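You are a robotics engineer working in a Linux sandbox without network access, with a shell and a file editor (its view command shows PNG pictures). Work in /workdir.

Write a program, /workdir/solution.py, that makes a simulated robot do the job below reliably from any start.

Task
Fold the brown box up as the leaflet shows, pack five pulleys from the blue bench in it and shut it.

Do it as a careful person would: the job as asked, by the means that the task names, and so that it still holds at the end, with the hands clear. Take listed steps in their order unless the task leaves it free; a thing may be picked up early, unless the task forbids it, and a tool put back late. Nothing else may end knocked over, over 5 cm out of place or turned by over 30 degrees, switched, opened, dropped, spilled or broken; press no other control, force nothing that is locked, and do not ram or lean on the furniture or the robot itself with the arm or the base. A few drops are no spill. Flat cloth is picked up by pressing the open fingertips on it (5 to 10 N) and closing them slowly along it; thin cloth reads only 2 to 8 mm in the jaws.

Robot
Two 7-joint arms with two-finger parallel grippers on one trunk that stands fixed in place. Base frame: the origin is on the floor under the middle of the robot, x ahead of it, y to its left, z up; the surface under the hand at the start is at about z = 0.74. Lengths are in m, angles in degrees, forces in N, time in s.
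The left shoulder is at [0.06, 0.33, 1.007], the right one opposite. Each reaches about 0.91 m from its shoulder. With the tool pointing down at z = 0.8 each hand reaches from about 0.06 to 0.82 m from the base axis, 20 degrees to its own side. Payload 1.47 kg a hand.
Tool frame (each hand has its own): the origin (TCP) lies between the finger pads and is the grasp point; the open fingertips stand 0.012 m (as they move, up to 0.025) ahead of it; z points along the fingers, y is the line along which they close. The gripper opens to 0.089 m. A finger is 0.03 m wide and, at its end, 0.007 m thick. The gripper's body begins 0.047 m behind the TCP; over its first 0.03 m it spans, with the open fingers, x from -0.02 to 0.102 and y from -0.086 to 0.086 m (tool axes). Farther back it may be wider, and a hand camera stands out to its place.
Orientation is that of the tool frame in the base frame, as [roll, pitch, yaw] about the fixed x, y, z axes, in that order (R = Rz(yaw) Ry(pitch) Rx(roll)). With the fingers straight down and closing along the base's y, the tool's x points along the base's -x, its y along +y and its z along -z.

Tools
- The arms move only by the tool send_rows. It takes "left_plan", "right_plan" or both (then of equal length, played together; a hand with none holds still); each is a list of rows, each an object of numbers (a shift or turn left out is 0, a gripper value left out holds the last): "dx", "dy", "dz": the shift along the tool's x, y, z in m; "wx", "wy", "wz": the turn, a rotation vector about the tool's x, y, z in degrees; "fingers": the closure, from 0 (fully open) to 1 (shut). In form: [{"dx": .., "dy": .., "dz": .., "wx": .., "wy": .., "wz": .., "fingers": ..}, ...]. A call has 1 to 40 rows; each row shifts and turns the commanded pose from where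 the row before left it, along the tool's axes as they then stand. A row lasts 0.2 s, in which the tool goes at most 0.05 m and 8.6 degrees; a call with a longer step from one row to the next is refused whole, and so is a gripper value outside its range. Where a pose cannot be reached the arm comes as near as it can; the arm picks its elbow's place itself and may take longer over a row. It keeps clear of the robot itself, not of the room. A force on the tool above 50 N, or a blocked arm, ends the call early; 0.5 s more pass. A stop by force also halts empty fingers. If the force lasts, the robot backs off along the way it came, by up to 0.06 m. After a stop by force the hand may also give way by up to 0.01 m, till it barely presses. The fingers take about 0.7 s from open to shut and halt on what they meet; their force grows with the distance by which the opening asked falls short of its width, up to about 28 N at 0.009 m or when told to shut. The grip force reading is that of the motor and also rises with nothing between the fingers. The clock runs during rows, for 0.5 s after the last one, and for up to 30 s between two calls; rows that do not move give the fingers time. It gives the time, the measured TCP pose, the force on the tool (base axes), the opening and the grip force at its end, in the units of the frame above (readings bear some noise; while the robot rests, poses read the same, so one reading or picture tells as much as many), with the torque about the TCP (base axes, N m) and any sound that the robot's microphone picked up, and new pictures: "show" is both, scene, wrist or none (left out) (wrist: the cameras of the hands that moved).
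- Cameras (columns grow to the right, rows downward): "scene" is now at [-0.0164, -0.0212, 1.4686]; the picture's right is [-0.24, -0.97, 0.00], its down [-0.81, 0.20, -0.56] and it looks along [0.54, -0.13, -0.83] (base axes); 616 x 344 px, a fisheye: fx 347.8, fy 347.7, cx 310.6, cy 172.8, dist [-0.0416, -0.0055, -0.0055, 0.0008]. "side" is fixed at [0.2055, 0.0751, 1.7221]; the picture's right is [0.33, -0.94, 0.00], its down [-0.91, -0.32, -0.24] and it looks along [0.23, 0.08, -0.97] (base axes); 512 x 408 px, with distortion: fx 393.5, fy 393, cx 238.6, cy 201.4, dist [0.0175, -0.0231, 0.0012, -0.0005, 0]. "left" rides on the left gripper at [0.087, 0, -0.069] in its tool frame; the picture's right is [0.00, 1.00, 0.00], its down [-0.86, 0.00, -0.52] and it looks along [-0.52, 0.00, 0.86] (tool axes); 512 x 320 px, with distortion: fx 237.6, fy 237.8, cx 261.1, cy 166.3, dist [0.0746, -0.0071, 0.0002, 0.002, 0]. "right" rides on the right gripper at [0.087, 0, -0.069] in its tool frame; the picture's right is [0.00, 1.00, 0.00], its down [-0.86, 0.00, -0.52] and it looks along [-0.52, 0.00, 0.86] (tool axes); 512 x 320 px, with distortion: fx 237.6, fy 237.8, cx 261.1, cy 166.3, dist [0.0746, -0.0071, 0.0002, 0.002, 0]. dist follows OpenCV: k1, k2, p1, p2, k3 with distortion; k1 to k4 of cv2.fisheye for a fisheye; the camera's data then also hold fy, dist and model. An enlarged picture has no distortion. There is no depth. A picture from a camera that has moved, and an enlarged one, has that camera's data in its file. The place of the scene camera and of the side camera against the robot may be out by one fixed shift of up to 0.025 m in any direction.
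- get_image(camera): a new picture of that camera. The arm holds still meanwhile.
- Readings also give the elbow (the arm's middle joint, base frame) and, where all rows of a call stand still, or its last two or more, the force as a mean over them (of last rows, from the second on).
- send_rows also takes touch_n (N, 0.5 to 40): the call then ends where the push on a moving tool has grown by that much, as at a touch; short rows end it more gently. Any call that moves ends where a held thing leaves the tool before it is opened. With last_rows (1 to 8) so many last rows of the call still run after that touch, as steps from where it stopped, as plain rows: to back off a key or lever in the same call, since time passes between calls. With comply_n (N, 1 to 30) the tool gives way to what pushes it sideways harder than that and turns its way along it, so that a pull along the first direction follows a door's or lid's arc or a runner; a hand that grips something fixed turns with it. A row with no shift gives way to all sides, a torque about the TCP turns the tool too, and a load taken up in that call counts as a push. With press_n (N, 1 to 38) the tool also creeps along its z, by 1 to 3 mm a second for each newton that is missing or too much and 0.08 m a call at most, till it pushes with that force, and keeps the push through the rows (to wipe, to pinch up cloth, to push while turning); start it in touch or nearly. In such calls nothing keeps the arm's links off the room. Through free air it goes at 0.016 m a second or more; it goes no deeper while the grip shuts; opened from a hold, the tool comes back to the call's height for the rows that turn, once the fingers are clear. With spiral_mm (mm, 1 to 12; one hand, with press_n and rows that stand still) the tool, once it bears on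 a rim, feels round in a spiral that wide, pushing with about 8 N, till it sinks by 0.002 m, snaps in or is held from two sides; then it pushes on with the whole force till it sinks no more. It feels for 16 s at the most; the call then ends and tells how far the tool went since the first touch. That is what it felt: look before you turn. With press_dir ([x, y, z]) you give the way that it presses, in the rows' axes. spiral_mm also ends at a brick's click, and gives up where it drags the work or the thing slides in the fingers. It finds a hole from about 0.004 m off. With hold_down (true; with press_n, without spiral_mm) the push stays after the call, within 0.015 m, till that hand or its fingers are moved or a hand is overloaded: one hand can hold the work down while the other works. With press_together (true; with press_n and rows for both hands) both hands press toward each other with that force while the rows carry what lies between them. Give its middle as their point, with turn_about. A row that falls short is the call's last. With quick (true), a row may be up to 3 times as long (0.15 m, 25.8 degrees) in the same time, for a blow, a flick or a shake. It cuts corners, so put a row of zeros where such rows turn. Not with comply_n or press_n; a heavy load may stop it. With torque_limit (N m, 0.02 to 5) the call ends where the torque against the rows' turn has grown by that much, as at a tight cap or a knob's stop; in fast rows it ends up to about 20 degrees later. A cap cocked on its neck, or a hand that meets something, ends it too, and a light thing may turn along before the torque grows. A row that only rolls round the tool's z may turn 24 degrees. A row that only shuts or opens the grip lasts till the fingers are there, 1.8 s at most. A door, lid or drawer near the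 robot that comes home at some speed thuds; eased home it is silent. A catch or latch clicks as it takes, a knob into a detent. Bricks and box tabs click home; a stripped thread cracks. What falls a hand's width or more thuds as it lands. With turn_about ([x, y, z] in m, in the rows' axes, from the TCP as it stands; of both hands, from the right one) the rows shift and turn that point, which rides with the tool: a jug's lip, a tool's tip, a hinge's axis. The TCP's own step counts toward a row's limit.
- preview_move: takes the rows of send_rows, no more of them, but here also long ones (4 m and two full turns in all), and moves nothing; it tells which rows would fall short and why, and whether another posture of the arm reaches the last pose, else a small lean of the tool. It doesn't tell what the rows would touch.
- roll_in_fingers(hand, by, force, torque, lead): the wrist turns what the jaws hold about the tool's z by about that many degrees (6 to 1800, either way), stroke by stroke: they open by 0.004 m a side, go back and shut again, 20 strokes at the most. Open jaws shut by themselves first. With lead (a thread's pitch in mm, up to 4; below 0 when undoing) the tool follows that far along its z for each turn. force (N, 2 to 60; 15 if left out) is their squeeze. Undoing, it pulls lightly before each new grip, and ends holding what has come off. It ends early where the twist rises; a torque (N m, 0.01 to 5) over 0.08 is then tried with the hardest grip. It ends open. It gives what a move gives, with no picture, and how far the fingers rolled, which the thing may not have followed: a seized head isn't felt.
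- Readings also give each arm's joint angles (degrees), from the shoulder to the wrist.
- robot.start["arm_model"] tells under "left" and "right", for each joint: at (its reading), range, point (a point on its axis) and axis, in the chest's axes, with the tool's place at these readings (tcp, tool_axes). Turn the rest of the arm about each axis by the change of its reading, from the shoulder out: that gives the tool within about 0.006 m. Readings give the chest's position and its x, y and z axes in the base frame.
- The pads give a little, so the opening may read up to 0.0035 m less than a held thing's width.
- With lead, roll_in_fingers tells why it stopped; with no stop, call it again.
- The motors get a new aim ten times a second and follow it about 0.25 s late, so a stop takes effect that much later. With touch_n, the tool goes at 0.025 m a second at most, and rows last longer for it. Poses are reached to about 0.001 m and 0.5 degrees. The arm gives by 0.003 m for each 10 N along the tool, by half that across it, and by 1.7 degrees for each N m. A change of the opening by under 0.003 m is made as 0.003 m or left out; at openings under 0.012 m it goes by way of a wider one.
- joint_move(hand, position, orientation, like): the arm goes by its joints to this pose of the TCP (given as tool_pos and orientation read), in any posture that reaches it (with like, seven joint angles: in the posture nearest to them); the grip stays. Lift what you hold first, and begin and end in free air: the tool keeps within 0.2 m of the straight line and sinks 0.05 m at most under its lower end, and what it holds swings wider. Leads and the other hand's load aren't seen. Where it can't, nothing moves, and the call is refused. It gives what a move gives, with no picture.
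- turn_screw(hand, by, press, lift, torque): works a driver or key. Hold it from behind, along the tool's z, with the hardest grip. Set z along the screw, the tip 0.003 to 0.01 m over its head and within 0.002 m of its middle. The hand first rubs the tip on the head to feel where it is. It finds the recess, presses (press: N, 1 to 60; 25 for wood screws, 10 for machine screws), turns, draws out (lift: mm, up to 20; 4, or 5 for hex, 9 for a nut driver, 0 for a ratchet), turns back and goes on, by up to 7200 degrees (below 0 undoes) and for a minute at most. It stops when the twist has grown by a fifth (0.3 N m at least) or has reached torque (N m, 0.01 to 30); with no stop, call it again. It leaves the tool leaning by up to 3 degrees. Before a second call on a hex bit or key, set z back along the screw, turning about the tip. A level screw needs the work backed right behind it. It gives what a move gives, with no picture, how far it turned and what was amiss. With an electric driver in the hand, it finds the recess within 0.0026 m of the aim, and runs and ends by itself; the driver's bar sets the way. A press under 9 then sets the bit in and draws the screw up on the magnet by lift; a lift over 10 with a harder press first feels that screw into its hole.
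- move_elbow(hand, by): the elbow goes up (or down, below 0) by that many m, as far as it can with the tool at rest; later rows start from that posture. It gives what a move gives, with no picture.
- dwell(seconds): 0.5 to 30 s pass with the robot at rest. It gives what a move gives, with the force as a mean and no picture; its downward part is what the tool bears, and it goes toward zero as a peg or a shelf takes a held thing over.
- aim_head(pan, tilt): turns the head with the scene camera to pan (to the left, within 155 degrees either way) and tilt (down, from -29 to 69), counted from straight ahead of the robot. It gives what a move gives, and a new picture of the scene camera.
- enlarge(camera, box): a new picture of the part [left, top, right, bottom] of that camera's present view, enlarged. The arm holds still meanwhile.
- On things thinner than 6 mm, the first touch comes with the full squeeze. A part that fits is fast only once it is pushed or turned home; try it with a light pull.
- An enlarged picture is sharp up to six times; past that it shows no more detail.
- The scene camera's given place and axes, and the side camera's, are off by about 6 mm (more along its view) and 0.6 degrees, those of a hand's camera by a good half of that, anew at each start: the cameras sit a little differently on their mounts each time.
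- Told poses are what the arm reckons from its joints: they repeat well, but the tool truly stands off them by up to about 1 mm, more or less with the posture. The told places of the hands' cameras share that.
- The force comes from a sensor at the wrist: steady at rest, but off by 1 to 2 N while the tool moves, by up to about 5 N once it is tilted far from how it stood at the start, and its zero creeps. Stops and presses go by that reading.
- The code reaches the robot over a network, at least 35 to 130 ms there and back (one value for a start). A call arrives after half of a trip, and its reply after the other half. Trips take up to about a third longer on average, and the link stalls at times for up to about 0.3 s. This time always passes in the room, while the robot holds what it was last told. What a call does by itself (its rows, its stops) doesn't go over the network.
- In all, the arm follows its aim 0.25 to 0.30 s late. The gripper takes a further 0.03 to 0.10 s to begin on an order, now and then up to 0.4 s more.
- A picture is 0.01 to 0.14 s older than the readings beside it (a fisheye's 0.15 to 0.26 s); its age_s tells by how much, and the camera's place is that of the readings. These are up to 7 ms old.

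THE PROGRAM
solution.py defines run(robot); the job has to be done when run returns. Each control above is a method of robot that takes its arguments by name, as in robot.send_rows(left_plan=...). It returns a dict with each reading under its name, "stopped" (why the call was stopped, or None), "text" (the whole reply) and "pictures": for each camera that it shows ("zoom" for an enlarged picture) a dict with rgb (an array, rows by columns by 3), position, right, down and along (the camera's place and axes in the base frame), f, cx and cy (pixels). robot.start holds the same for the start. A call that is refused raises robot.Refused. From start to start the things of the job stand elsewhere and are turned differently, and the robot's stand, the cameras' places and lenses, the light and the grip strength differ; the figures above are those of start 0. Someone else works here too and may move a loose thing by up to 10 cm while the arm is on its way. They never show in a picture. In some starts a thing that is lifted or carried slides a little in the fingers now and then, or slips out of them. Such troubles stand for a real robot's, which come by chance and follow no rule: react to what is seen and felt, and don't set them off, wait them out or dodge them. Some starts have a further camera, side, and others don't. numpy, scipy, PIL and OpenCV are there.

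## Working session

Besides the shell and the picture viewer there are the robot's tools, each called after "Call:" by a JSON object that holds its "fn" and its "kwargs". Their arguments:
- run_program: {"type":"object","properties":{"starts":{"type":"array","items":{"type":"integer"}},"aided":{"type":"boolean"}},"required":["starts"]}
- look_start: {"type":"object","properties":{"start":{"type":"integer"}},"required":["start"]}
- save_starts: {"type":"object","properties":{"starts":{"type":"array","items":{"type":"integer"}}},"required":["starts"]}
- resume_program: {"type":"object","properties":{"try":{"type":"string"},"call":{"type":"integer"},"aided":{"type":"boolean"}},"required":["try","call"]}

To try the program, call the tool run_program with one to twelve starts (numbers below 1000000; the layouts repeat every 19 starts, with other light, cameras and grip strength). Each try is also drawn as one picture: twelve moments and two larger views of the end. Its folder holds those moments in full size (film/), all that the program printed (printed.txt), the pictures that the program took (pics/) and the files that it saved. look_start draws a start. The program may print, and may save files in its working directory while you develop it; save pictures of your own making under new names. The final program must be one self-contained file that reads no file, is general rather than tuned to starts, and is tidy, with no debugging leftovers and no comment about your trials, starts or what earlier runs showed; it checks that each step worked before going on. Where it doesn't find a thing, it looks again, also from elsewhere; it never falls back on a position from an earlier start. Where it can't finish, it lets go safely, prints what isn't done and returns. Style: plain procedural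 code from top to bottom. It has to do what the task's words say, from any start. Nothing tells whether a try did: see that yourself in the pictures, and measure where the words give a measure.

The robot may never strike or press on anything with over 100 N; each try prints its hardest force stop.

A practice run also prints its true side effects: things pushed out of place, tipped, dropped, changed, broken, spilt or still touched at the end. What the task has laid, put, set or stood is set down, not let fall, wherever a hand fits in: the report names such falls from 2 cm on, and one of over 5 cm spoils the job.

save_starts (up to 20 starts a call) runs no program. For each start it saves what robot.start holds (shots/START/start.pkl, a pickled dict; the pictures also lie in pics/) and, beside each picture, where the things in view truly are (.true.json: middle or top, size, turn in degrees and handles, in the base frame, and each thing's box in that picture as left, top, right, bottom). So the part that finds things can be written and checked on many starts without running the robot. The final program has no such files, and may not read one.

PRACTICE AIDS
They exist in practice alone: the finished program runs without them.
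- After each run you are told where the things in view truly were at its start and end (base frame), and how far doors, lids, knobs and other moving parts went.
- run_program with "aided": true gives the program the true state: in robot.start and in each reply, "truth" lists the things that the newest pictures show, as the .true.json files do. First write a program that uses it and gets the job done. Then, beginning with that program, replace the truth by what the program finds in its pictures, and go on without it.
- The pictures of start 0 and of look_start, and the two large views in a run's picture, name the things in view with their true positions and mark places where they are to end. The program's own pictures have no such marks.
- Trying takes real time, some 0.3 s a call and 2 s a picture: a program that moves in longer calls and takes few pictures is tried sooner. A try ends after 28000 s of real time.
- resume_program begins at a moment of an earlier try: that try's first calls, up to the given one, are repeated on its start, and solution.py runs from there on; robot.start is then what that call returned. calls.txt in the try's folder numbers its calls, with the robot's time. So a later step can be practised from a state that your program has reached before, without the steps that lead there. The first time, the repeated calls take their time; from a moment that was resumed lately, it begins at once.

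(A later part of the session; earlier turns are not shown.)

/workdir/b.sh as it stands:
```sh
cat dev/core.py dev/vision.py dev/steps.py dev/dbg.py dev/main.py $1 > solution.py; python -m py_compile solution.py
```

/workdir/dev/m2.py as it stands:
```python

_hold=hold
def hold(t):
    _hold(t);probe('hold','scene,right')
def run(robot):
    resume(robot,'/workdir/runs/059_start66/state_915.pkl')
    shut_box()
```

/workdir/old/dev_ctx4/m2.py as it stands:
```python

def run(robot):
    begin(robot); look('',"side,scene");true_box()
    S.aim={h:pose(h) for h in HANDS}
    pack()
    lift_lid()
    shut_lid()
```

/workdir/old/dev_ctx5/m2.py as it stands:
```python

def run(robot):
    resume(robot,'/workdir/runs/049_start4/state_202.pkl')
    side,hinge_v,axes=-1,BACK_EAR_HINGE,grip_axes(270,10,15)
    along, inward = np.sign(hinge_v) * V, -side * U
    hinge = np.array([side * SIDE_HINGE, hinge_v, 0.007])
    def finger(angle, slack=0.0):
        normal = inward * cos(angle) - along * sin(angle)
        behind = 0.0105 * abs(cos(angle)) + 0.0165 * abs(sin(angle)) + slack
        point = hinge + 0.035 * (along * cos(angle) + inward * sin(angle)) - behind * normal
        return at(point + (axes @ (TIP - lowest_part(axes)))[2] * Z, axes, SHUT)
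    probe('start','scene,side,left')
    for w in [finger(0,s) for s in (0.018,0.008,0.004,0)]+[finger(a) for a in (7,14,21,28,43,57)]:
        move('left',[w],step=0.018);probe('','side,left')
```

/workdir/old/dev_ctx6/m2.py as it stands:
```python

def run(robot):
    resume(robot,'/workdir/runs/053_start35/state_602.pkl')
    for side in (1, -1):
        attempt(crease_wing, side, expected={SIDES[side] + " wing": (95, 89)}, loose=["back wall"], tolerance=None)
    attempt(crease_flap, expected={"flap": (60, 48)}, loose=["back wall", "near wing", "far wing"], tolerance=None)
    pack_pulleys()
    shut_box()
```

```bash
cd /workdir && cat dev/steps.py
```

```text
# ---------------------------------------------------------------- ways of handling

def pin(hand, point, axes, newtons, height=CARD):
    """Presses the card down on the bench with the shut fingertips, and keeps pressing."""
    goal = at([*point, height + 0.003], axes, SHUT, lowest_part(axes))
    move(hand, [(goal[0] + 0.07 * Z, *goal[1:])])
    S.aim[hand] = pose(hand)
    check_box_in_place()
    feel_to(hand, goal)
    press(hand, newtons)
    relief = force(hand) * [0.00055, 0.00055, 0]
    move(hand, [moved(hand, relief)])
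    S.pins[hand] = (0.002 + 0.0003 * newtons) * Z - relief
    press(hand, newtons, rows=2, hold_down=True)


def check_box_in_place():
    if bare_share(snapshot("scene")) > 0.04:
        raise Failed("the box has moved")


def pinch(hand, point, axes, gap):
    """Slides the fingers over a panel's edge and shuts them on it."""
    move(hand, [at(point - 0.065 * axes[:, 2], axes, closure(gap))])
    S.aim[hand] = pose(hand)
    feel_to(hand, at(point, axes))
    move(hand, [at(point, axes, SHUT)])
    if S.now[hand + "_finger_gap"] < 0.001:
        raise Failed("the fingers missed the card")


def let_go(hand, gap=0.04):
    position, axes = S.aim[hand]
    move(hand, [(position, axes, closure(gap))])
    move(hand, [(position - 0.07 * axes[:, 2], axes, None)])


def on_panel(hinge, angle, lever, axes, depth, flat=-V):
    """The waypoint for pushing onward a panel that stands at an angle from the way it points when flat."""
    return touching(hinge + lever * (Z * sin(angle) + flat * cos(angle)), flat * sin(angle) - Z * cos(angle), axes, depth - CARD / 2)


def back_off():
    """Lets go of the card and draws both hands back along their fingers."""
    for hand in HANDS:
        with suppress(Failed):
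            resync(hand)
            unpin(hand)
            position, axes = S.aim[hand]
            if 0.001 < S.now[hand + "_finger_gap"] < 0.02:
                move(hand, [(position, axes, closure(0.03))])
            move(hand, [(position - 0.05 * axes[:, 2], axes, None)], step=0.015)
        S.aim[hand] = pose(hand)


def pulley_grip(pulley, others):
    """The way to hold a pulley that keeps the fingers farthest from the others."""
    def room(yaw):
        closing = grip_axes(yaw)[:2, 1]
        return min([np.linalg.norm(pulley + side * 0.04 * closing - other) for other in others for side in (-1, 1)] + [0.06])
    return grip_axes(max((180, 200, 160, 220, 140, 240, 260), key=room))


def holds_pulley():
    return abs(S.now["right_finger_gap"] - 2 * PULLEY_RADIUS) < 0.006


def reach_for_pulley(pulley, others):
    """Looks at a pulley again from close by, and takes the open fingers down round it."""
    axes = pulley_grip(pulley, others)
    move("right", [above(pulley, 0.11, axes, closure(0.075))])
    S.aim["right"] = pose("right")
    near = [seen for seen in find_pulleys([snapshot("right")]) if np.linalg.norm(seen - pulley) < 0.02]
    if not near:
        raise Failed("the pulley has moved")
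    move("right", [above(near[0], 0.06, axes)])
    feel_to("right", above(near[0], 0.0255, axes))


def lower_pulley():
    """Goes straight down until the pulley touches, the last of the way very slowly."""
    position, axes = S.aim["right"]
    if not move("right", [above(position, 0.034, axes)], step=0.004, touch_n=3):
        move("right", [above(position, 0.019, axes)], step=0.0012, touch_n=3)


def carry_pulley(pulley, others, spot, axes, height):
    """Takes a pulley at a height to a spot and sets it down there, or else back where it lay."""
    reach_for_pulley(pulley, others)
    home, home_axes = S.aim["right"]
    try:
        move("right", [(home, home_axes, closure(gap)) for gap in (0.058, 0.053, 0.048, 0.043, 0)])
        if not holds_pulley():
            raise Failed("the fingers missed the pulley")
        move("right", [above(home, height, home_axes), above(spot, height, axes)])
        if not holds_pulley():
            raise Failed("the pulley slipped out")
        lower_pulley()
        if holds_pulley() and pose("right")[0][2] > BENCH_Z + 0.045:
            raise Failed("the pulley met something on its way down")
    except Failed:
        if holds_pulley():
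            with suppress(Failed):
                move("right", [above(S.aim["right"][0], height, S.aim["right"][1]), above(home, height, home_axes)])
            lower_pulley()
        raise
    finally:
        move("right", [moved("right", [0, 0, 0], closure(0.06))])
        lift_hand("right")


def sort_pulleys():
    """The pulleys in the box, in the box's frame, and those outside it."""
    inside, outside = [], []
    for pulley in find_pulleys(S.views[::-1]):
        local = S.axes[:2, :2].T @ (pulley - S.origin[:2])
        if np.abs(local).max() < SIDE_HINGE:
            inside.append(local)
        else:
            outside.append(pulley)
    return inside, outside


def look_for_pulleys():
    """Adds views from other places, as long as a pulley is missing."""
    x, y = S.origin[:2]
    for spot in ((x - 0.05, -0.25), (x + 0.1, -0.25), (x + 0.1, y - 0.2), (x, y - 0.05)):
        if sum(map(len, sort_pulleys())) >= PULLEY_COUNT:
            return
        move("right", [above(spot, 0.22, grip_axes(180, -15), OPEN)])
        S.aim["right"] = pose("right")
        S.views.append(snapshot("right"))


# ---------------------------------------------------------------- laying out the work

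def find_blank():
    move_hands({hand: [above((min(S.aim[hand][0][0], 0.42), S.aim[hand][0][1]), 0.34, S.aim[hand][1], OPEN)] for hand in HANDS})
    travel("right", above((0.35, -0.38), 0.31, grip_axes(180)))
    travel("left", above((0.30, 0.58), 0.31, grip_axes(270)))
    for pan, tilt in ((8, 57), (30, 50), (-15, 50)):
        note(S.robot.aim_head(pan=pan, tilt=tilt))
        scene = snapshot("scene")
        if search_box(scene) > 0.4:
            fit_box([scene], [], reach=0.04)
            views = watch()
            fit_box(views[1:], [], reach=0.05)
            fit_box(views, [], ["scene"], reach=0.05)
            return views
    raise Failed("the blank is not in view")


def in_the_way(points, margin=0.0):
    """Which points lie where the box is to be worked on, or on its way there."""
    points = np.reshape(points, (-1, 2))
    path = np.concatenate([edge_points(folded_panels(place, S.folds))[0, :, :2] for place in np.linspace(box_place(), S.goal, 9)])
    return (points[:, 1] > BLANK_Y - 0.255 - margin) | (cKDTree(path).query(points)[0] < 0.04 + margin)


def clear_the_way():
    """Moves the pulleys that are in the way to free spots on the bench."""
    pulleys = sort_pulleys()[1]
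    xs, ys = np.arange(S.edge, S.edge + 0.40, 0.005), np.arange(-0.36, 0, 0.005)
    bench = np.any([sample(view.warmth, project(view, bench_grid(xs, ys, 0))) < BLUE for view in S.views], axis=0)
    room = 0.005 * cv2.distanceTransform(np.pad(np.uint8(bench), 1), cv2.DIST_L2, 5)[1:-1, 1:-1]
    spots = bench_grid(xs, ys, 0)[room > 0.042, :2]
    spots = spots[(spots[:, 0] < 0.62) & ~in_the_way(spots, 0.012)]
    for index in np.argsort([-pulley[1] for pulley in pulleys]):
        pulley, others = pulleys[index], pulleys[:index] + pulleys[index + 1:]
        if in_the_way(pulley, 0.004).any():
            if len(spots) == 0:
                raise Failed("there is no free spot for a pulley")
            spot = max(spots, key=lambda s: min([0.085] + [np.linalg.norm(s - o) for o in others]) - 0.01 * np.linalg.norm(s - pulley))
            carry_pulley(pulley, others, spot, pulley_grip(spot, others), 0.055)
            pulleys[index] = spot


def drag_box():
    """Slides the box to its place under both hands' fingertips. The hand with the longer way presses harder, lest it slip."""
    points = {"left": np.array([0, 0.2, CARD]), "right": np.array([0, -0.125, CARD])}
    axes = {"left": grip_axes(270), "right": grip_axes(180, -15, -15)}
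    if S.folds.get("front wall", 0) > 5:
        points["right"], axes["right"] = np.array([0, -0.035, CARD]), S.axes @ grip_axes(270, 0, -15)
    tracks = {hand: np.array([turn(Z, yaw) @ points[hand] + [x, y, BENCH_Z] - axes[hand] @ lowest_part(axes[hand])
                              for x, y, yaw in np.linspace(box_place(), S.goal, 9)]) for hand in HANDS}
    ways = {hand: np.linalg.norm(track[-1] - track[0]) for hand, track in tracks.items()}
    leads = {hand: np.zeros(3) for hand in HANDS}

    def follow(stages, height, **options):
        return move_hands({hand: [(point + leads[hand] + height * Z, axes[hand], SHUT) for point in tracks[hand][stages]] for hand in HANDS}, **options)

    follow([0], 0.12)
    follow([0], 0.07)
    S.aim = {hand: pose(hand) for hand in HANDS}
    check_box_in_place()
    if follow([0], 0.003, touch_n=7):
        raise Failed("the fingers met something on their way")
    follow([0], -0.003, step=0.002)
    for last, stages in ((0, [0]), (0, [1]), (1, [2, 3]), (3, [4, 5]), (5, [6, 7, 8]), (8, [8]), (8, [8])):
        for hand in HANDS:
            lag = tracks[hand][last] - pose(hand)[0]
            lag[2] = 0.0005 * (force(hand)[2] - 4 - 8 * ways[hand] / max(ways.values()))
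            leads[hand] += np.clip(0.8 * lag, -0.003, 0.003)
        follow(stages, -0.003, step=0.01)
    leads = {hand: np.zeros(3) for hand in HANDS}
    follow([8], 0.002, step=0.002)
    follow([8], 0.1)
    set_box(*S.goal)


def calibrate_cameras():
    """Finds how the cameras sit on their mounts from views of the flat blank with the hands turned two ways."""
    move_hands({"left": [at([0.03, 0.30, 0.16], grip_axes(270), OPEN)], "right": [at([0.03, -0.04, 0.16], grip_axes(270), OPEN)]})
    hold(0.5)
    turned = [snapshot(hand) for hand in HANDS]
    fit_box(locate({}) + turned, [], CAMERAS, reach=0.012)


# ---------------------------------------------------------------- the sides and their ears

def pad_pose(hinge, inward, length, angle, lean, axes, depth):
    """The waypoint at which the open gripper's outer pad bears on a panel that stands at an angle about its hinge."""
    axes = turn(np.cross(inward, Z), lean) @ axes
    outward = -inward * cos(angle) + Z * sin(angle)
    normal = inward * sin(angle) + Z * cos(angle)
    edge = hinge + length * outward + CARD / 2 * (Z - normal)
    slope = min(lean, 90 - angle)
    point = edge + 0.011 * (inward * sin(slope) - Z * cos(slope)) + depth * (inward * cos(slope) + Z * sin(slope))
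    return at(point, axes, OPEN, np.array([lowest_part(axes)[0], -HALF_GAP * np.sign((axes.T @ inward)[1]), OPEN_TIP]))


def score_far_side():
    """Starts the far side's crease: one hand holds it down, the other tilts the blank up by its overhanging edge."""
    def pad(angle, depth):
        return pad_pose(np.array([SIDE_HINGE, -0.06, 0]), U, 2 * SIDE_HINGE + SIDE_WIDTH, angle, 20, grip_axes(270, 0, -15), depth)

    pin("left", (SIDE_HINGE + SIDE_WIDTH / 2 + 0.004, 0.07), grip_axes(270, 0, 15), 35)
    approach("right", pad(0, -0.008), 0.08)
    move("right", [pad(0, 0.007)], step=0.006)
    move("right", [pad(a, 0.007) for a in (1, 2, 5, 10, 16, 22, 28, 34, 40, 46, 52)], step=0.025)
    hold(2)
    move("right", [pad(a, 0.0) for a in range(45, 0, -5)] + [pad(0, -0.008)], step=0.025)


def fold_side(side):
    """Folds a side right over with the open gripper's pad and holds it there, so that it stands when it springs back."""
    if side < 0:
        pin("left", (0, 0.07), grip_axes(270, 0, 20), 35)
        hand, v, axes = "right", -0.05, grip_axes(270, 0, -20)
    else:
        pin("right", (0, -0.07), grip_axes(270, 0, -20), 35)
        hand, v, axes = "left", 0.06, grip_axes(270, 0, 15)

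    def pad(angle, depth):
        return pad_pose(np.array([side * SIDE_HINGE, v, 0]), -side * U, SIDE_WIDTH, angle, np.interp(angle, [60, 100], [20, 0]), axes, depth)

    start, bite = max(S.folds.get(SIDES[side] + " side", 0), 0), 0.0055 if side < 0 else 0.003
    first = pad(start, 0)
    approach(hand, (first[0] + 0.011 * side * S.axes @ U, *first[1:]))
    move(hand, [pad(start, bite)], step=0.006)
    move(hand, [pad(a, np.interp(a, [30, 90, 140], [bite, 0.003, 0])) for a in np.linspace(start, 161, 16)[1:]], step=0.012)
    hold(6)
    move(hand, [pad(a, -0.002) for a in np.linspace(151, 80, 5)], step=0.02)
    lift_hand(hand, 0.05)


def fold_ear(hand, side, hinge_v, first_lean, last_lean):
    """Swings an ear far round with the shut fingers and holds it there. The fingers never lean over the ear."""
    along, inward = np.sign(hinge_v) * V, -side * U
    hinge = np.array([side * SIDE_HINGE, hinge_v, 0.007])

    def finger(angle, slack=0.0):
        axes = grip_axes(270, *(np.interp(angle, [15, 75], leans) for leans in zip(first_lean, last_lean)))
        normal = inward * cos(angle) - along * sin(angle)
        behind = 0.0105 * abs(cos(angle)) + 0.0165 * abs(sin(angle)) + slack
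        point = hinge + 0.035 * (along * cos(angle) + inward * sin(angle)) - behind * normal
        return at(point + (axes @ (TIP - lowest_part(axes)))[2] * Z, axes, SHUT)

    approach(hand, finger(0, 0.036))
    move(hand, [finger(a) for a in np.linspace(0, 158, 12)], step=0.018)
    hold(3)
    last = finger(80, 0.006)
    move(hand, [finger(115, 0.002), last, (last[0] + 0.07 * Z, *last[1:])])


def stand_side(hand, side, v, axes):
    """Pushes a side upright again from outside."""
    def finger(u):
        return at([side * u, v, 0.036], axes, SHUT)

    approach(hand, finger(SIDE_HINGE + 0.04), 0.05)
    move(hand, [finger(SIDE_HINGE + 0.007)], step=0.012)
    move(hand, [finger(SIDE_HINGE + 0.02), moved(hand, [side * 0.013, 0, 0.05])])


def fold_back_ear(side):
    pin("right", (0, -0.07), grip_axes(270, 0, -20), 35)
    fold_ear("left", side, BACK_EAR_HINGE, *(((0, 15), (0, 15)) if side > 0 else ((0, 35), (10, 15))))


def fold_front_ear(side):
    pin("left", (0, 0.135), grip_axes(270, 0, 20), 30)
    fold_ear("right", side, FRONT_EAR_HINGE, (0, -15), (0, -15))
    stand_side("right", side, -0.05, grip_axes(270, 0, -15))


# ---------------------------------------------------------------- the front and back walls

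FRONT_HINGE, BACK_HINGE = np.array([0, -WALL_HINGE, CARD / 2]), np.array([0, WALL_HINGE, CARD / 2])
LID_HINGE = BACK_HINGE + WALL_HEIGHT * Z


def tilt_box(hand, grip, axes, hinge, angle):
    """Starts a wall's crease: pinches a side and tilts the box by it, while the other hand holds the wall down."""
    other, away = HANDS[hand == "left"], np.sign(hinge[1])

    def tilt_to(goal, **options):
        swing(hand, hinge, -away * U, goal - angle_between(S.axes @ axes, S.aim[hand][1]), **options)

    pinch(hand, grip, axes, 0.045)
    with suppress(OutOfReach):
        tilt_to(angle)
    hold(5)
    tilt_to(angle - 20)
    unpin(other)
    move(other, [moved(other, [0, away * 0.01, 0.02]), moved(other, [0, away * 0.06, 0.19])], step=0.02)
    tilt_to(12)
    tilt_to(0, touch_n=6)
    let_go(hand)


def score_front_wall():
    pin("right", (0, -0.138), grip_axes(180, 0, -25), 35)
    tilt_box("left", np.array([SIDE_HINGE, 0.06, 0.025]), grip_axes(270, 0, 20), FRONT_HINGE, 42)


def roll_front_wall():
    """The right hand raises the wall and bends it over; the left rolls the inner wall down until its tabs click home."""
    outside, inside = grip_axes(180, 0, -40), grip_axes(180, 0, 40)
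    foot = FRONT_HINGE + 0.025 * U
    top = foot + WALL_HEIGHT * Z
    knee = top + WALL_TOP * V - 0.05 * U
    back = np.array([knee[0], -WALL_HINGE - CARD / 2, 0.025])
    bent_over = S.folds.get("wall top", 0) + S.folds.get("inner wall", 0) > 80
    pin("left", (0.025, 0.05), grip_axes(180, 0, 25), 30)
    if bent_over:
        approach("right", touching(back, -V, outside, -0.05))
        move("right", [touching(back, -V, outside, 0.001)], step=0.005)
    else:
        approach("right", at(foot + [0, -0.125, 0.010], outside, SHUT))
        move("right", [at(foot + [0, -0.100, 0.010], outside)] + [on_panel(foot, a, 0.088, outside, 0.002) for a in np.linspace(18, 88, 9)], step=0.012)
        move("right", [on_panel(top, a, np.interp(a, [100, 150, 180], [0.041, 0.039, 0.030]), outside, np.interp(a, [100, 180], [0.002, 0]))
                       for a in range(100, 181, 10)], step=0.004)
    unpin("left")
    move("left", [moved("left", 0.07 * Z)])
    approach("left", on_panel(knee, 180, 0.035, inside, -0.01), 0.03)
    move("left", [on_panel(knee, a, 0.035, inside, 0.003) for a in (180, 190, 200)], step=0.004)
    if not bent_over:
        move("right", [moved("right", [0, -0.01, 0.01]), touching(back + 0.035 * Z + 0.05 * U, -V, outside, -0.025), touching(back, -V, outside, -0.02)], step=0.02)
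        move("right", [touching(back, -V, outside, 0.001)], step=0.005)
    move("left", [on_panel(knee, a, 0.035, inside, 0.003) for a in np.linspace(208, 260, 8)], step=0.004)
    squeezes = 0
    while squeezes < 14 and force("left")[1] < (29 if (where("left") - where("right"))[1] < 0.021 else 34):
        move_hands({"left": [moved("left", [0, -0.0025, 0.0009])], "right": [moved("right", [0, 0.002, -0.0009])]}, step=0.002)
        squeezes += 1
    for _ in range(12):
        if S.clicks >= 2 or where("left")[2] < 0.011:
            break
        move_hands({"left": [moved("left", -0.0018 * Z)], "right": [moved("right", 0.0008 * Z)]}, step=0.001)
    move_hands({"left": [moved("left", [0, 0.05, 0.015])], "right": [moved("right", -0.045 * V)]}, step=0.005)


def seat_tabs():
    pin("right", (0, -0.0915), grip_axes(180), 33, 0.053)


def score_back_wall():
    pin("left", (0.03, 0.136), grip_axes(180, 0, 40), 35)
    tilt_box("right", np.array([-SIDE_HINGE, -0.03, 0.028]), grip_axes(270, 0, -45), BACK_HINGE, 56)


# ---------------------------------------------------------------- the lid

def raise_lid():
    """Stands the back wall up by the lid's flap, then starts the creases of the wings and the flap by twisting them."""
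    place, along = box_place(), grip_axes(180, 0, 90)
    flap_hinge = np.array([0, LID_END, CARD / 2])
    pin("right", (0, -0.02), grip_axes(180, 0, -20), 30)
    slope = S.folds["back wall"] + 2
    lid_frame(slope)
    move("left", [at([0, 0.42, 0.10], grip_axes(180, 0, 75))])
    pinch("left", flap_hinge + 0.014 * V, along, 0.06)
    swing("left", BACK_HINGE, U, 92 - slope)
    hold(5)
    swing("left", BACK_HINGE, U, -62)
    let_go("left", 0.06)
    set_box(*place)
    lid_frame(30)
    for side in SIDES:
        hinge = np.array([side * WING_HINGE, 0.285, CARD / 2])
        pinch("left", hinge + side * 0.027 * U, along, 0.08)
        swing("left", hinge, -side * V, 95)
        hold(2)
        swing("left", hinge, side * V, 40)
        let_go("left", 0.02)
    pinch("left", flap_hinge + 0.014 * V, along, 0.08)
    swing("left", flap_hinge, U, 75)
    swing("left", BACK_HINGE, U, -28)
    let_go("left", 0.03)
    set_box(*place)


def press_over(hinge, flat, peak):
    """Pushes a standing panel of the lid right over with the left hand's shut fingertips and holds it there."""
    def finger(angle, depth):
        return on_panel(hinge, angle, np.interp(angle, [100, 150], [0.028, 0.019]), grip_axes(180, 0, 25), depth, flat)

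    first = finger(45, 0)
    pin("right", (0, 0.18), grip_axes(270, 0, -35), 30)
    approach("left", (first[0] + 0.02 * S.axes @ flat, *first[1:]))
    move("left", [finger(a, 0.002) for a in np.linspace(45, peak, 12)], step=0.01)
    hold(6)
    move("left", [finger(a, -0.001) for a in np.linspace(peak, 85, 6)] + [finger(75, -0.003)], step=0.008)
    move("left", [moved("left", 0.06 * Z), moved("left", [0, 0.06, 0.14])])


def crease_wing(side):
    """A wing has to stand square, or it lands on the box's side."""
    press_over(np.array([side * WING_HINGE, 0.275, CARD / 2]), side * U, 160)


def crease_flap():
    """The flap is to spring outward, since its rub on the front wall keeps the lid shut."""
    press_over(np.array([0, LID_END + 0.002, CARD / 2]), V, 105)


PLACES = np.array([(0, 0.004), (0.048, 0.046), (-0.048, 0.046), (0.048, -0.038), (-0.048, -0.038)])


def pack():
    move("left", [above((S.origin[0], S.origin[1] + 0.40), 0.28, grip_axes(180))])
    inside, outside = sort_pulleys()
    outside.sort(key=lambda pulley: pulley[1])
    while outside and len(inside) < PULLEY_COUNT:
        place = max(PLACES, key=lambda p: min([0.056] + [np.linalg.norm(p - other) for other in inside]))
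        carry_pulley(outside.pop(), outside, to_world([*place, 0]), S.axes @ grip_axes(180), 0.09)
        inside.append(place)


def on_corner(lid, flap, depth):
    """The waypoint at which one of the parted fingers bears on the flap, while the other keeps the lid from rising."""
    gap, angle = 0.038, 90 + lid + flap
    hinge = LID_HINGE + LID_LENGTH * (Z * cos(lid) - V * sin(lid))
    point = hinge + 0.019 * (V * cos(angle) + Z * sin(angle)) + (CARD / 2 - depth) * (V * sin(angle) - Z * cos(angle))
    return at(point, grip_axes(180, 0, -25), closure(gap), TIP + [0, gap / 2, 0])


def shut_lid():
    """The left hand swings the lid over, the right tucks the flap in and presses it home; the idle hand backs the box."""
    outside, low, behind = grip_axes(180, 0, -35), grip_axes(180, 0, -50), grip_axes(180, 0, 45)
    front, back = np.array([0, -WALL_HINGE - CARD / 2, 0.025]), np.array([0, WALL_HINGE + CARD / 2, 0.035])
    lid = S.folds["back wall"] + S.folds.get("lid", 0) - 90
    if lid < 55:
        lid = 62
        approach("right", touching(front, -V, low, -0.015))
        check_box_in_place()
        move("right", [touching(front, -V, low)], step=0.005)
        approach("left", at(BACK_HINGE + [0, 0.255, 0.009], behind, SHUT))
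        move("left", [at(BACK_HINGE + [0, 0.222, 0.009], behind)] + [on_panel(BACK_HINGE, a, 0.217, behind, 0, V) for a in np.linspace(8, 90, 14)], step=0.02)
        move("left", [on_panel(LID_HINGE, a, np.interp(a, [96, 135], [0.158, 0.11]), behind, 0, V) for a in np.linspace(96, 90 + lid, 10)], step=0.015)
        move("right", [touching(front, -V, low, -0.03), at([0, -0.17, 0.14], outside)])
        approach("right", on_corner(lid, 64, 0), 0.04)
        move("left", [moved("left", [0, 0.02, 0.03]), touching(back + 0.07 * Z, V, behind, -0.03), touching(back, V, behind, -0.025)])
    else:
        approach("left", touching(back, V, behind, -0.025))
        approach("right", on_corner(lid - 2, 80, -0.008))
    move("left", [touching(back, V, behind, 0.001)], step=0.006)
    tuck = ((63, 80, 0.002), (66, 100, 0.005), (72, 102, 0.005), (77, 102, 0.005), (80, 100, 0.005), (82, 98, 0.004))
    move("right", [on_corner(max(angle, min(lid - 2, 80)), flap, depth) for angle, flap, depth in tuck], step=0.004)
    hold(5)
    move("right", [moved("right", -0.015 * V)], step=0.004)
    move("right", [moved("right", 0.05 * Z), at([0, -0.072, 0.11], outside, SHUT)])
    move("right", [at([0, -0.072, 0.052], outside)], touch_n=6)
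    hold(4)
    move("right", [moved("right", 0.02 * Z)], step=0.004)
    move("left", [moved("left", 0.02 * V)], step=0.004)
    hold(3)
```

```bash
cd /workdir && cat dev/vision.py; cat dev/dbg.py
```

```text
# ---------------------------------------------------------------- the model of the blank

def both_ways(half):
    return list(half) + [(-u, v) for u, v in reversed(half)]


def blank_panels():
    """For each panel: the panel that carries it, the way it points when flat, and its outline from the hinge on."""
    top, inner = -WALL_HINGE - WALL_HEIGHT, -WALL_HINGE - WALL_HEIGHT - WALL_TOP
    lid = WALL_HINGE + WALL_HEIGHT
    panels = {
        "base": (None, None, both_ways([(SIDE_HINGE, -WALL_HINGE), (SIDE_HINGE, WALL_HINGE)])),
        "front wall": ("base", -V, both_ways([(0.0935, -WALL_HINGE), (0.0935, top)])),
        "wall top": ("front wall", -V, both_ways([(0.090, top), (0.090, inner)])),
        "inner wall": ("wall top", -V, both_ways([(0.0895, inner), (0.087, inner - INNER_WALL)])),
        "back wall": ("base", V, both_ways([(0.092, WALL_HINGE), (0.092, lid)])),
        "lid": ("back wall", V, both_ways([(WING_HINGE, lid), (WING_HINGE, LID_END)])),
        "flap": ("lid", V, both_ways([(0.082, LID_END), (0.070, LID_END + FLAP_LENGTH)])),
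    }
    rim, wing = SIDE_HINGE + SIDE_WIDTH, WING_HINGE + WING_WIDTH
    outlines = {
        "side": [(SIDE_HINGE, FRONT_EAR_HINGE), (rim, FRONT_EAR_HINGE), (rim, BACK_EAR_HINGE), (SIDE_HINGE, BACK_EAR_HINGE)],
        "front ear": [(0.095, FRONT_EAR_HINGE), (0.095, -0.1528), (0.128, -0.1528), (0.138, -0.1328), (0.138, FRONT_EAR_HINGE)],
        "back ear": [(0.095, BACK_EAR_HINGE), (0.095, 0.1485), (0.128, 0.1485), (0.138, 0.1285), (0.138, BACK_EAR_HINGE)],
        "wing": [(WING_HINGE, 0.153), (0.102, 0.156), (0.113, 0.168), (0.122, 0.183), (wing, 0.197), (wing, 0.305), (WING_HINGE, 0.321)],
    }
    for side, name in SIDES.items():
        for part, carrier, flat in (("side", "base", side * U), ("front ear", name + " side", -V),
                                    ("back ear", name + " side", V), ("wing", "lid", side * U)):
            panels[f"{name} {part}"] = (carrier, flat, [(side * u, v) for u, v in outlines[part]])
    return {name: (carrier, flat, np.c_[outline, np.full(len(outline), CARD / 2)]) for name, (carrier, flat, outline) in panels.items()}


SIDES = {-1: "near", 1: "far"}
PANELS = blank_panels()


def folded_panels(place, folds):
    """The corners of each panel's two faces in the base frame, with the box at a place and folded by the given angles."""
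    frames, faces = {}, []
    for name, (carrier, flat, outline) in PANELS.items():
        if carrier is None:
            frames[name] = (turn(Z, place[2]), np.array([place[0], place[1], BENCH_Z]))
        else:
            rotation, shift = frames[carrier]
            fold = turn(np.cross(flat, Z), folds.get(name, 0))
            frames[name] = (rotation @ fold, shift + rotation @ (outline[0] - fold @ outline[0]))
        rotation, shift = frames[name]
        faces.append(np.array([outline - CARD / 2 * Z, outline + CARD / 2 * Z]) @ rotation.T + shift)
    return faces


def edge_samples():
    """Points along all edges, each as two corners (counted over all panels) and its share of the way between them."""
    samples, first = [], 0
    for _, _, outline in PANELS.values():
        for a in range(len(outline)):
            b = (a + 1) % len(outline)
            count = round(np.linalg.norm(outline[b] - outline[a]) / 0.007)
            samples += [(first + a, first + b, (k + 0.5) / count) for k in range(count)]
        first += len(outline)
    a, b, share = zip(*samples)
    return np.array(a), np.array(b), np.array(share)[:, None]


EDGE_FROM, EDGE_TO, EDGE_SHARE = edge_samples()


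def edge_points(faces, slide=0.0):
    corners = np.concatenate(faces, axis=1)
    return corners[:, EDGE_FROM] + (EDGE_SHARE + slide) * (corners[:, EDGE_TO] - corners[:, EDGE_FROM])


# ---------------------------------------------------------------- seeing

BLUE, BROWN = 0.09, 0.27
MOUNT_SPREAD = {"scene": [0.015] * 3 + [0.6] * 3, "left": [0.004] * 3 + [0.35] * 3, "right": [0.004] * 3 + [0.35] * 3}


def view_of(camera, picture):
    """A picture with its warmth: red against blue, counted from the blue of the bench."""
    rgb = cv2.GaussianBlur(picture["rgb"].astype(np.float32), (0, 0), 0.8)
    warmth = (rgb[..., 0] - rgb[..., 2]) / (rgb[..., 0] + rgb[..., 2] + 10)
    warmth -= S.bench_warmth.setdefault(camera, np.median(warmth[warmth < np.percentile(warmth, 8) + 0.05]))
    sign = np.float32(warmth < BLUE) - np.float32(warmth > BROWN)
    return SimpleNamespace(camera=camera, warmth=warmth, sign=sign, light=rgb.mean(axis=2), **picture)


def snapshot(camera):
    return view_of(camera, S.robot.get_image(camera=camera)["pictures"][camera])


def project(view, points):
    """The pixels at which points show. A mount is a camera's shift and turn from where it is told to be."""
    mount = S.mounts[view.camera]
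    local = ((points - view.position) @ np.array([view.right, view.down, view.along]).T - mount[:3]) @ turn(mount[3:], 1)
    flat = local[..., :2] / np.maximum(local[..., 2:], 1e-3)
    radius = np.linalg.norm(flat, axis=-1, keepdims=True) + 1e-9
    k = view.dist
    if view.model == "fisheye":
        angle = np.arctan(radius)
        flat = flat * angle / radius * np.polyval([*k[3::-1], 1], angle ** 2)
    else:
        flat = flat * np.minimum(1, 2.5 / radius)
        square = np.minimum(radius, 2.5) ** 2
        flat = flat * (np.polyval([k[4], k[1], k[0], 1], square) + 2 * flat @ [[k[3]], [k[2]]]) + square * [k[3], k[2]]
    return flat * [view.f, view.fy] + [view.cx, view.cy]


def sample(image, pixels, outside=np.nan):
    pixels = pixels.astype(np.float32)
    return cv2.remap(image, pixels[..., 0], pixels[..., 1], cv2.INTER_LINEAR, borderValue=outside)


def bench_grid(xs, ys, height):
    return np.stack(np.broadcast_arrays(xs[:, None], ys, BENCH_Z + height), axis=-1)


def silhouette(view, faces):
    mask = np.zeros(view.warmth.shape, np.uint8)
    for corners in faces:
        cv2.fillConvexPoly(mask, cv2.convexHull(np.round(16 * project(view, corners.reshape(-1, 3))).astype(np.int32)), 1, shift=4)
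    return mask.astype(np.float32)


def match_outline(view, faces, reach):
    """Pairs points of the model's outline with the nearest change from card to bench, up to a reach away."""
    points = edge_points(faces)
    pixels = project(view, points)
    along = project(view, edge_points(faces, 0.01))[0] - pixels[0]
    normal = along[:, ::-1] * [1, -1] / (np.linalg.norm(along, axis=1, keepdims=True) + 1e-9)
    index, normal = np.tile(np.arange(len(normal)), 2), np.r_[normal, -normal]
    face = np.argmax(np.sum(pixels[:, index] * normal, axis=2), axis=0)
    pixels = pixels[face, index]
    steps = np.arange(-40, 40.1, 0.5)
    rays = pixels[:, None] + steps[:, None] * normal[:, None]
    covered = sample(silhouette(view, faces), rays[:, np.isin(steps, (2, 4))], 1).max(axis=1) > 0.2
    warmth = sample(view.warmth, rays)
    inside, outside, here, ahead = warmth[:, :-11], warmth[:, 11:], warmth[:, 5:-6], warmth[:, 6:-5]
    middle = (inside + outside) / 2
    crossing = (inside > BROWN) & (outside < BLUE) & (here >= middle) & (ahead < middle)
    offsets = np.where(crossing, steps[5:-6] + 0.5 * (here - middle) / np.maximum(here - ahead, 1e-6), np.inf)
    offset = offsets[np.arange(len(offsets)), np.argmin(np.abs(offsets), axis=1)]
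    scale = np.linalg.norm(points[face, index] - view.position, axis=1) / view.f
    good = ~covered & (np.abs(offset) * scale < reach)
    return face[good], index[good], normal[good], (np.sum(pixels * normal, axis=1) + offset)[good]


def fit_box(views, loose, calibrate=(), reach=0.025):
    """Fits the model's outline to pictures: its place, the loose folds and the mounts of the named cameras."""
    guess = np.r_[box_place(), [S.folds.get(name, 0) for name in loose], np.zeros(6 * len(calibrate))]
    spread = np.r_[0.03, 0.03, 6, np.full(len(loose), 5), [value for camera in calibrate for value in MOUNT_SPREAD[camera]]]

    def adopt(change):
        values = guess + change * spread
        set_box(*values[:3])
        S.folds.update(zip(loose, values[3:]))
        S.mounts.update(zip(calibrate, values[3 + len(loose):].reshape(-1, 6)))
        return folded_panels(box_place(), S.folds)

    def errors(change, matches):
        points = edge_points(adopt(change))
        return np.concatenate([change] + [np.sum(project(view, points[face, index]) * normal, axis=1) - seen
                                          for view, (face, index, normal, seen) in zip(views, matches)])

    change = np.r_[np.zeros(3 + len(loose)), [value for camera in calibrate for value in S.mounts[camera] / MOUNT_SPREAD[camera]]]
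    for span in np.geomspace(reach, 0.003, 5):
        faces = adopt(change)
        matches = [match_outline(view, faces, span) for view in views]
        change = least_squares(errors, change, args=(matches,), loss="soft_l1", max_nfev=8, ftol=1e-4).x
    return int(np.sum(np.abs(errors(change, matches)[len(change):]) < 1.5))


def search_box(view):
    """Finds the box anywhere on the bench, to a centimetre or two; tells how well it fits there (0 to 1)."""
    cell = 0.005
    xs, ys = np.arange(-0.2, 1.3, cell), np.arange(-0.9, 1.2, cell)
    warmth = sample(view.warmth, project(view, bench_grid(xs, ys, CARD)))
    brown, blue = np.float32(warmth > BROWN), np.float32(warmth < BLUE)
    middle, best = S.origin[:2], 0
    for yaw in range(-75, 76, 3):
        shape = np.zeros((191, 191), np.uint8)
        for corners in folded_panels((*middle, yaw), S.folds):
            rays = corners[0] - view.position
            shadow = view.position[:2] + rays[:, :2] * (BENCH_Z - view.position[2]) / rays[:, 2:] - middle
            cv2.fillConvexPoly(shape, np.round(shadow[:, ::-1] / cell + 95).astype(np.int32), 1)
        rim = cv2.dilate(shape, np.ones((9, 9))) - shape
        score = cv2.filter2D(brown, -1, np.float32(shape / shape.sum())) * cv2.filter2D(blue, -1, np.float32(rim / rim.sum()))
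        row, column = np.unravel_index(np.argmax(score), score.shape)
        if score[row, column] > best:
            best = score[row, column]
            set_box(xs[row], ys[column], yaw)
    return best


def bare_share(view):
    """The share of the model's silhouette in which the bench shows instead of card."""
    card = cv2.erode(silhouette(view, folded_panels(box_place(), S.folds)), np.ones((3, 3)))
    return np.sum(card * (view.warmth < BLUE / 2)) / max(card.sum(), 1)


def mismatch(views, folds):
    """By how many pixels the model covers more bench than card. The floor before the bench is brown too and does not count."""
    floor = [bench_grid(S.edge - np.array([0, 0.15]), y + np.array([0, 0.1]), 0) for y in np.arange(-0.2, 0.7, 0.1)]
    faces = folded_panels(box_place(), folds) + floor
    return sum(np.sum(silhouette(view, faces) * view.sign) for view in views)


def scan_fold(views, name):
    """The angle of a fold that suits the pictures best; the present one, unless another is clearly better."""
    def cost(change):
        return (100 + 2 * abs(change)) * (change != 0) + mismatch(views, {**S.folds, name: S.folds[name] + change})

    return S.folds[name] + min(np.arange(-round(max(S.folds[name], 0) / 10) - 1, 3) * 10, key=cost)


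def disc(radius, cell, hole=0.0):
    steps = np.arange(-round(radius / cell), round(radius / cell) + 1) * cell
    distance = np.hypot(steps[:, None], steps)
    shape = np.float32((distance <= radius) & (distance >= hole))
    return shape / shape.sum()


def find_pulleys(views):
    """The middles of the pulleys: grey discs of their size with a dark bore. Earlier views count first."""
    cell, fine = 0.002, 0.0005
    xs, ys, steps = np.arange(0.1, 0.9, cell), np.arange(-0.6, 0.6, cell), np.arange(-48, 49) * fine
    found = []
    for view in views:
        warmth = sample(view.warmth, project(view, bench_grid(xs, ys, PULLEY_HEIGHT / 2)))
        grey, clear = np.float32((warmth > 0.06) & (warmth < BROWN)), np.float32((warmth <= 0.06) | (warmth >= BROWN))
        score = cv2.filter2D(grey, -1, disc(0.022, cell)) * cv2.filter2D(clear, -1, disc(0.040, cell, 0.034))
        while score.max() > 0.7:
            row, column = np.unravel_index(np.argmax(score), score.shape)
            fit = score[row, column]
            cv2.circle(score, (int(column), int(row)), round(0.04 / cell), 0, -1)
            light = sample(view.light, project(view, bench_grid(xs[row] + steps, ys[column] + steps, PULLEY_HEIGHT)))
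            bore = cv2.filter2D(light, -1, disc(0.004, fine)) / cv2.filter2D(light, -1, disc(0.012, fine, 0.008))
            bore = np.nan_to_num(bore, nan=1)[24:-24, 24:-24]
            middle = np.array([xs[row], ys[column]]) + steps[24:-24][list(np.unravel_index(np.argmin(bore), bore.shape))]
            if bore.min() < (0.7 if fit > 0.85 else 0.4) and all(np.linalg.norm(middle - other) > 0.04 for other in found):
                found.append(middle)
    return found


def find_bench_edge(views):
    """The x of the bench's front edge, seen from above."""
    xs, ys = np.arange(0.12, S.origin[0], 0.001), np.arange(-0.15, 0.55, 0.005)
    fronts = []
    for view in views:
        warmth = sample(view.warmth, project(view, bench_grid(xs, ys, 0)))
        blue = cv2.erode(np.uint8(warmth < BLUE), np.ones((15, 1)), anchor=(0, 0))
        first = np.argmax(blue, axis=0)
        fronts += [xs[row] for column, row in enumerate(first) if row > 3 and np.isfinite(warmth[row - 4, column])]
    fronts = np.array(fronts)
    support = np.sum(np.abs(fronts[:, None] - fronts) < 0.004, axis=1)
    if len(fronts) == 0 or support.max() < 15:
        raise Failed("the bench's edge is not in view")
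    return float(np.mean(fronts[np.abs(fronts - fronts[np.argmax(support)]) < 0.004]))


def watch():
    """Takes both hands up to where their cameras overlook the work, and gives the views of all cameras."""
    x = min(S.origin[0] + 0.08, 0.56)
    ys = {"left": np.clip(S.origin[1] + 0.22, 0.3, 0.55), "right": np.clip(S.origin[1] - 0.2, -0.15, 0)}
    posts = {hand: above((x, ys[hand]), 0.28, grip_axes(180, -15), SHUT) for hand in HANDS}
    for hand in HANDS:
        unpin(hand)
    try:
        move_hands({hand: [above(S.aim[hand][0], max(S.aim[hand][0][2] - BENCH_Z, 0.16), S.aim[hand][1]), posts[hand]] for hand in HANDS})
    except OutOfReach:
        for hand in HANDS:
            with suppress(OutOfReach):
                move(hand, [above(S.aim[hand][0], 0.25, S.aim[hand][1], SHUT)])
            travel(hand, posts[hand])
    S.aim = {hand: pose(hand) for hand in HANDS}
    S.views = [snapshot(camera) for camera in CAMERAS]
    return S.views


def locate(expected):
    """Measures the box's place and the named folds, each of which lies between its last and its expected angle."""
    views, place, before = watch(), box_place(), S.folds
    fits = []
    for share, search in itertools.product((1, 0.6, 0) if expected else (1,), (False, True)):
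        set_box(*place)
        S.folds = {**before, **{name: share * angle + (1 - share) * before.get(name, 0) for name, angle in expected.items()}}
        if not search or bare_share(views[0]) > 0.03 and search_box(views[0]):
            fit_box(views, list(expected))
            fits.append((mismatch(views, S.folds) + 300 * (share < 1), box_place(), S.folds))
    _, place, S.folds = min(fits, key=lambda fit: fit[0])
    set_box(*place)
    scanned = {name: scan_fold(views, name) for name in expected}
    if any(angle != S.folds[name] for name, angle in scanned.items()):
        S.folds.update(scanned)
        fit_box(views, list(expected))
    return views

# ---- development only
import pickle, time, sys, os
np.set_printoptions(precision=4,suppress=True,linewidth=200)
S.truth={};S.fresh=set();S.pul=[];S.calls=0
TR=open('trace.txt','w');LOG=open('log.txt','w')
_print=print
def print(*a,**k):
    if 'file' not in k:
        _print(*a,file=LOG,flush=True);_print(*a,file=TR,flush=True)
    _print(*a,**k)
NAMES={'left side':'near side','right side':'far side','left front ear':'near front ear','right front ear':'far front ear','left back ear':'near back ear','right back ear':'far back ear','left lid wing':'near wing','right lid wing':'far wing','lid flap':'flap'}
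def short(k): return ''.join(w[0] for w in k.split())+{'lid':'id','flap':'l','far wing':'g','near wing':'g'}.get(k,'')
def take(r):
    for t in r.get('truth',[]) or []:
        k=t['name'].replace('brown box ','');k=NAMES.get(k,k)
        if k=='pulley': S.pul.append(np.array(t['centre']))
        else: S.truth[k]=t;S.fresh.add(k)
def caller():
    f=sys._getframe(2);out=[]
    while f and len(out)<2:
        n=f.f_code.co_name
        if n not in('move','move_hands','note','_mh','approach','feel_to','<listcomp>','wrapped'): out.append(f'{n}:{f.f_lineno}')
        f=f.f_back
    return '<'.join(out)
_note=note
def note(r):
    take(r);r=_note(r)
    heard=[l for l in r.get('text','').split('\n') if 'heard' in l]
    print(S.now['time_s'],caller(),*[f"{h[0]} {np.round(where(h)*1000,1)} F{np.round(force(h),1)} g{S.now[h+'_finger_gap']*1000:.0f}" for h in HANDS],*heard,r.get('stopped') or '',file=TR,flush=True)
    return r
def snapshot(camera):
    r=S.robot.get_image(camera=camera);take(r)
    return view_of(camera,r['pictures'][camera])
def report(tag):
    s=f"{tag} t{S.now['time_s']:.0f} box {box_place()[:2]*1000//1} {S.yaw:.1f}"
    if 'brown box' in S.fresh:
        b=S.truth['brown box'];s+=f" err {np.round((S.origin[:2]-b['centre'][:2])*1000,1)} {S.yaw-b['yaw']:.1f}"
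    for k in PANELS:
        t=S.truth[k]['now'] if k in S.fresh and 'now' in S.truth[k] else None
        e=S.folds.get(k,0)
        if k in S.show or (t is not None and abs(t-e)>6): s+=f" {short(k)}={e:.0f}"+(f"/{t:.0f}" if t is not None else '')
    print(s,file=TR,flush=True);print(s,file=LOG,flush=True)
_locate=locate
def locate(expected):
    S.fresh=set();S.pul=[];c=time.process_time();v=_locate(expected);S.show=list(expected)
    f=sys._getframe(1);report((f.f_locals['step'].__name__+str(f.f_locals['arguments'] or '') if 'step' in f.f_locals else f.f_code.co_name)+f' cpu{time.process_time()-c:.0f} bare{bare_share(v[0]):.3f}')
    pickle.dump((box_place(),S.folds,S.mounts,S.bench_warmth,S.edge,S.goal),open(f"state_{S.now['time_s']:.0f}.pkl",'wb'))
    return v
_cal=calibrate_cameras
def calibrate_cameras():
    _cal();report(f'calibrated {S.edge:.3f}');print({k:np.round(v*[1000,1000,1000,1,1,1],1).tolist() for k,v in S.mounts.items()},file=TR)
_fb=find_blank
def find_blank():
    S.show=[];v=_fb();report('found');return v
_bs=bare_share
def bare_share(v):
    b=_bs(v)
    if sys._getframe(1).f_code.co_name=='check_box_in_place': print('bare',round(b,4),file=TR)
    return b
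_fp=find_pulleys
def find_pulleys(views):
    P=_fp(views)
    print('pulleys',len(P),[np.round(p,3).tolist() for p in P],[np.round(1000*min((p-t[:2] for t in S.pul),key=np.linalg.norm)).tolist() for p in P if S.pul],file=TR);return P
def resume(robot,state):
    if 'arm_model' not in robot.start: robot.start['arm_model']=pickle.load(open('/workdir/shots/0/start.pkl','rb'))['arm_model']
    begin(robot);S.show=[]
    place,S.folds,S.mounts,S.bench_warmth,S.edge,S.goal=pickle.load(open(state,'rb'));set_box(*place)
def probe(tag,cams='scene,left'):
    S.fresh=set()
    for c in cams.split(','): snapshot(c)
    b=S.truth.get('brown box',{})
    print(tag,' '.join(f"{short(k)}={S.truth[k]['now']:.1f}" for k in PANELS if k in S.fresh and 'now' in S.truth[k] and abs(S.truth[k]['now'])>0.9),b.get('centre'),b.get('yaw'),file=TR,flush=True)
```

```bash
cd /workdir && sed -n 462,500p runs/059_start66/calls.txt; tail -15 runs/059_start66/log.txt; ls runs/059_start66/*.pkl | tail -8; sh b.sh dev/m2.py
```

```text
462 840.9 s send_rows
463 844.3 s send_rows
464 846.6 s send_rows
465 847.6 s send_rows
466 848.6 s send_rows
467 851.6 s send_rows
468 851.6 s get_image
469 851.7 s get_image
470 851.7 s get_image
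471 855.0 s send_rows
472 858.4 s send_rows
473 858.4 s get_image
474 859.6 s send_rows
475 862.3 s send_rows
476 865.7 s send_rows
477 872.9 s send_rows
478 877.5 s send_rows
479 879.0 s send_rows
480 880.2 s send_rows
481 882.4 s send_rows
482 884.5 s send_rows
483 886.1 s send_rows
484 890.7 s send_rows
485 896.2 s dwell
486 897.6 s send_rows
487 898.8 s send_rows
488 900.5 s send_rows
489 905.1 s dwell
490 906.7 s send_rows
491 908.3 s send_rows
492 911.8 s dwell
493 915.0 s send_rows
494 915.0 s get_image
495 915.1 s get_image
496 915.2 s get_image
497 919.5 s send_rows
498 922.9 s send_rows
499 923.0 s get_image
500 924.2 s send_rows
score_back_wall cpu1 bare0.000 t561 box [447. 122.] -0.0 bw=18
raise_lid cpu2 bare0.000 t645 box [448. 122.] 0.1 bw=9 fl=39 nwg=50 fwg=52
crease_wing(1,) cpu1 bare0.000 t684 box [448. 122.] 0.1 bw=11 fwg=94
crease_wing(-1,) cpu1 bare0.000 t722 box [448. 122.] 0.1 bw=11 nwg=95
crease_flap cpu1 bare0.000 t758 box [448. 122.] 0.1 bw=11 fl=58 nwg=95 fwg=93
pack_pulleys cpu0 bare0.000 t852 box [448. 122.] 0.1
shut_lid cpu2 bare0.000 t915 box [447. 120.] -0.0 bw=86 lid=82 fl=87
shut_lid was broken off: stopped in row 19 (right hand): the force on the tool passed its limit at 56 N (the readings are from after the stop); the commanded pose is now the measured one
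shut_lid cpu1 bare0.000 t960 box [448. 119.] -0.1 bw=86 lid=81 fl=88
shut_lid was broken off: stopped in row 19 (right hand): the force on the tool passed its limit at 55 N (the readings are from after the stop); the commanded pose is now the measured one
shut_lid cpu1 bare0.000 t1004 box [448. 117.] -0.1 bw=86 lid=81 fl=87
shut_lid was broken off: stopped in row 19 (right hand): the force on the tool passed its limit at 56 N (the readings are from after the stop); the commanded pose is now the measured one
shut_lid cpu1 bare0.000 t1050 box [448. 115.] -0.0 bw=86 lid=82 fl=88
Stopped: shut_lid did not work. Not done: shut box.
DONE
runs/059_start66/state_684.pkl
runs/059_start66/state_722.pkl
runs/059_start66/state_74.pkl
runs/059_start66/state_758.pkl
runs/059_start66/state_852.pkl
runs/059_start66/state_915.pkl
runs/059_start66/state_960.pkl
runs/059_start66/state_99.pkl
```

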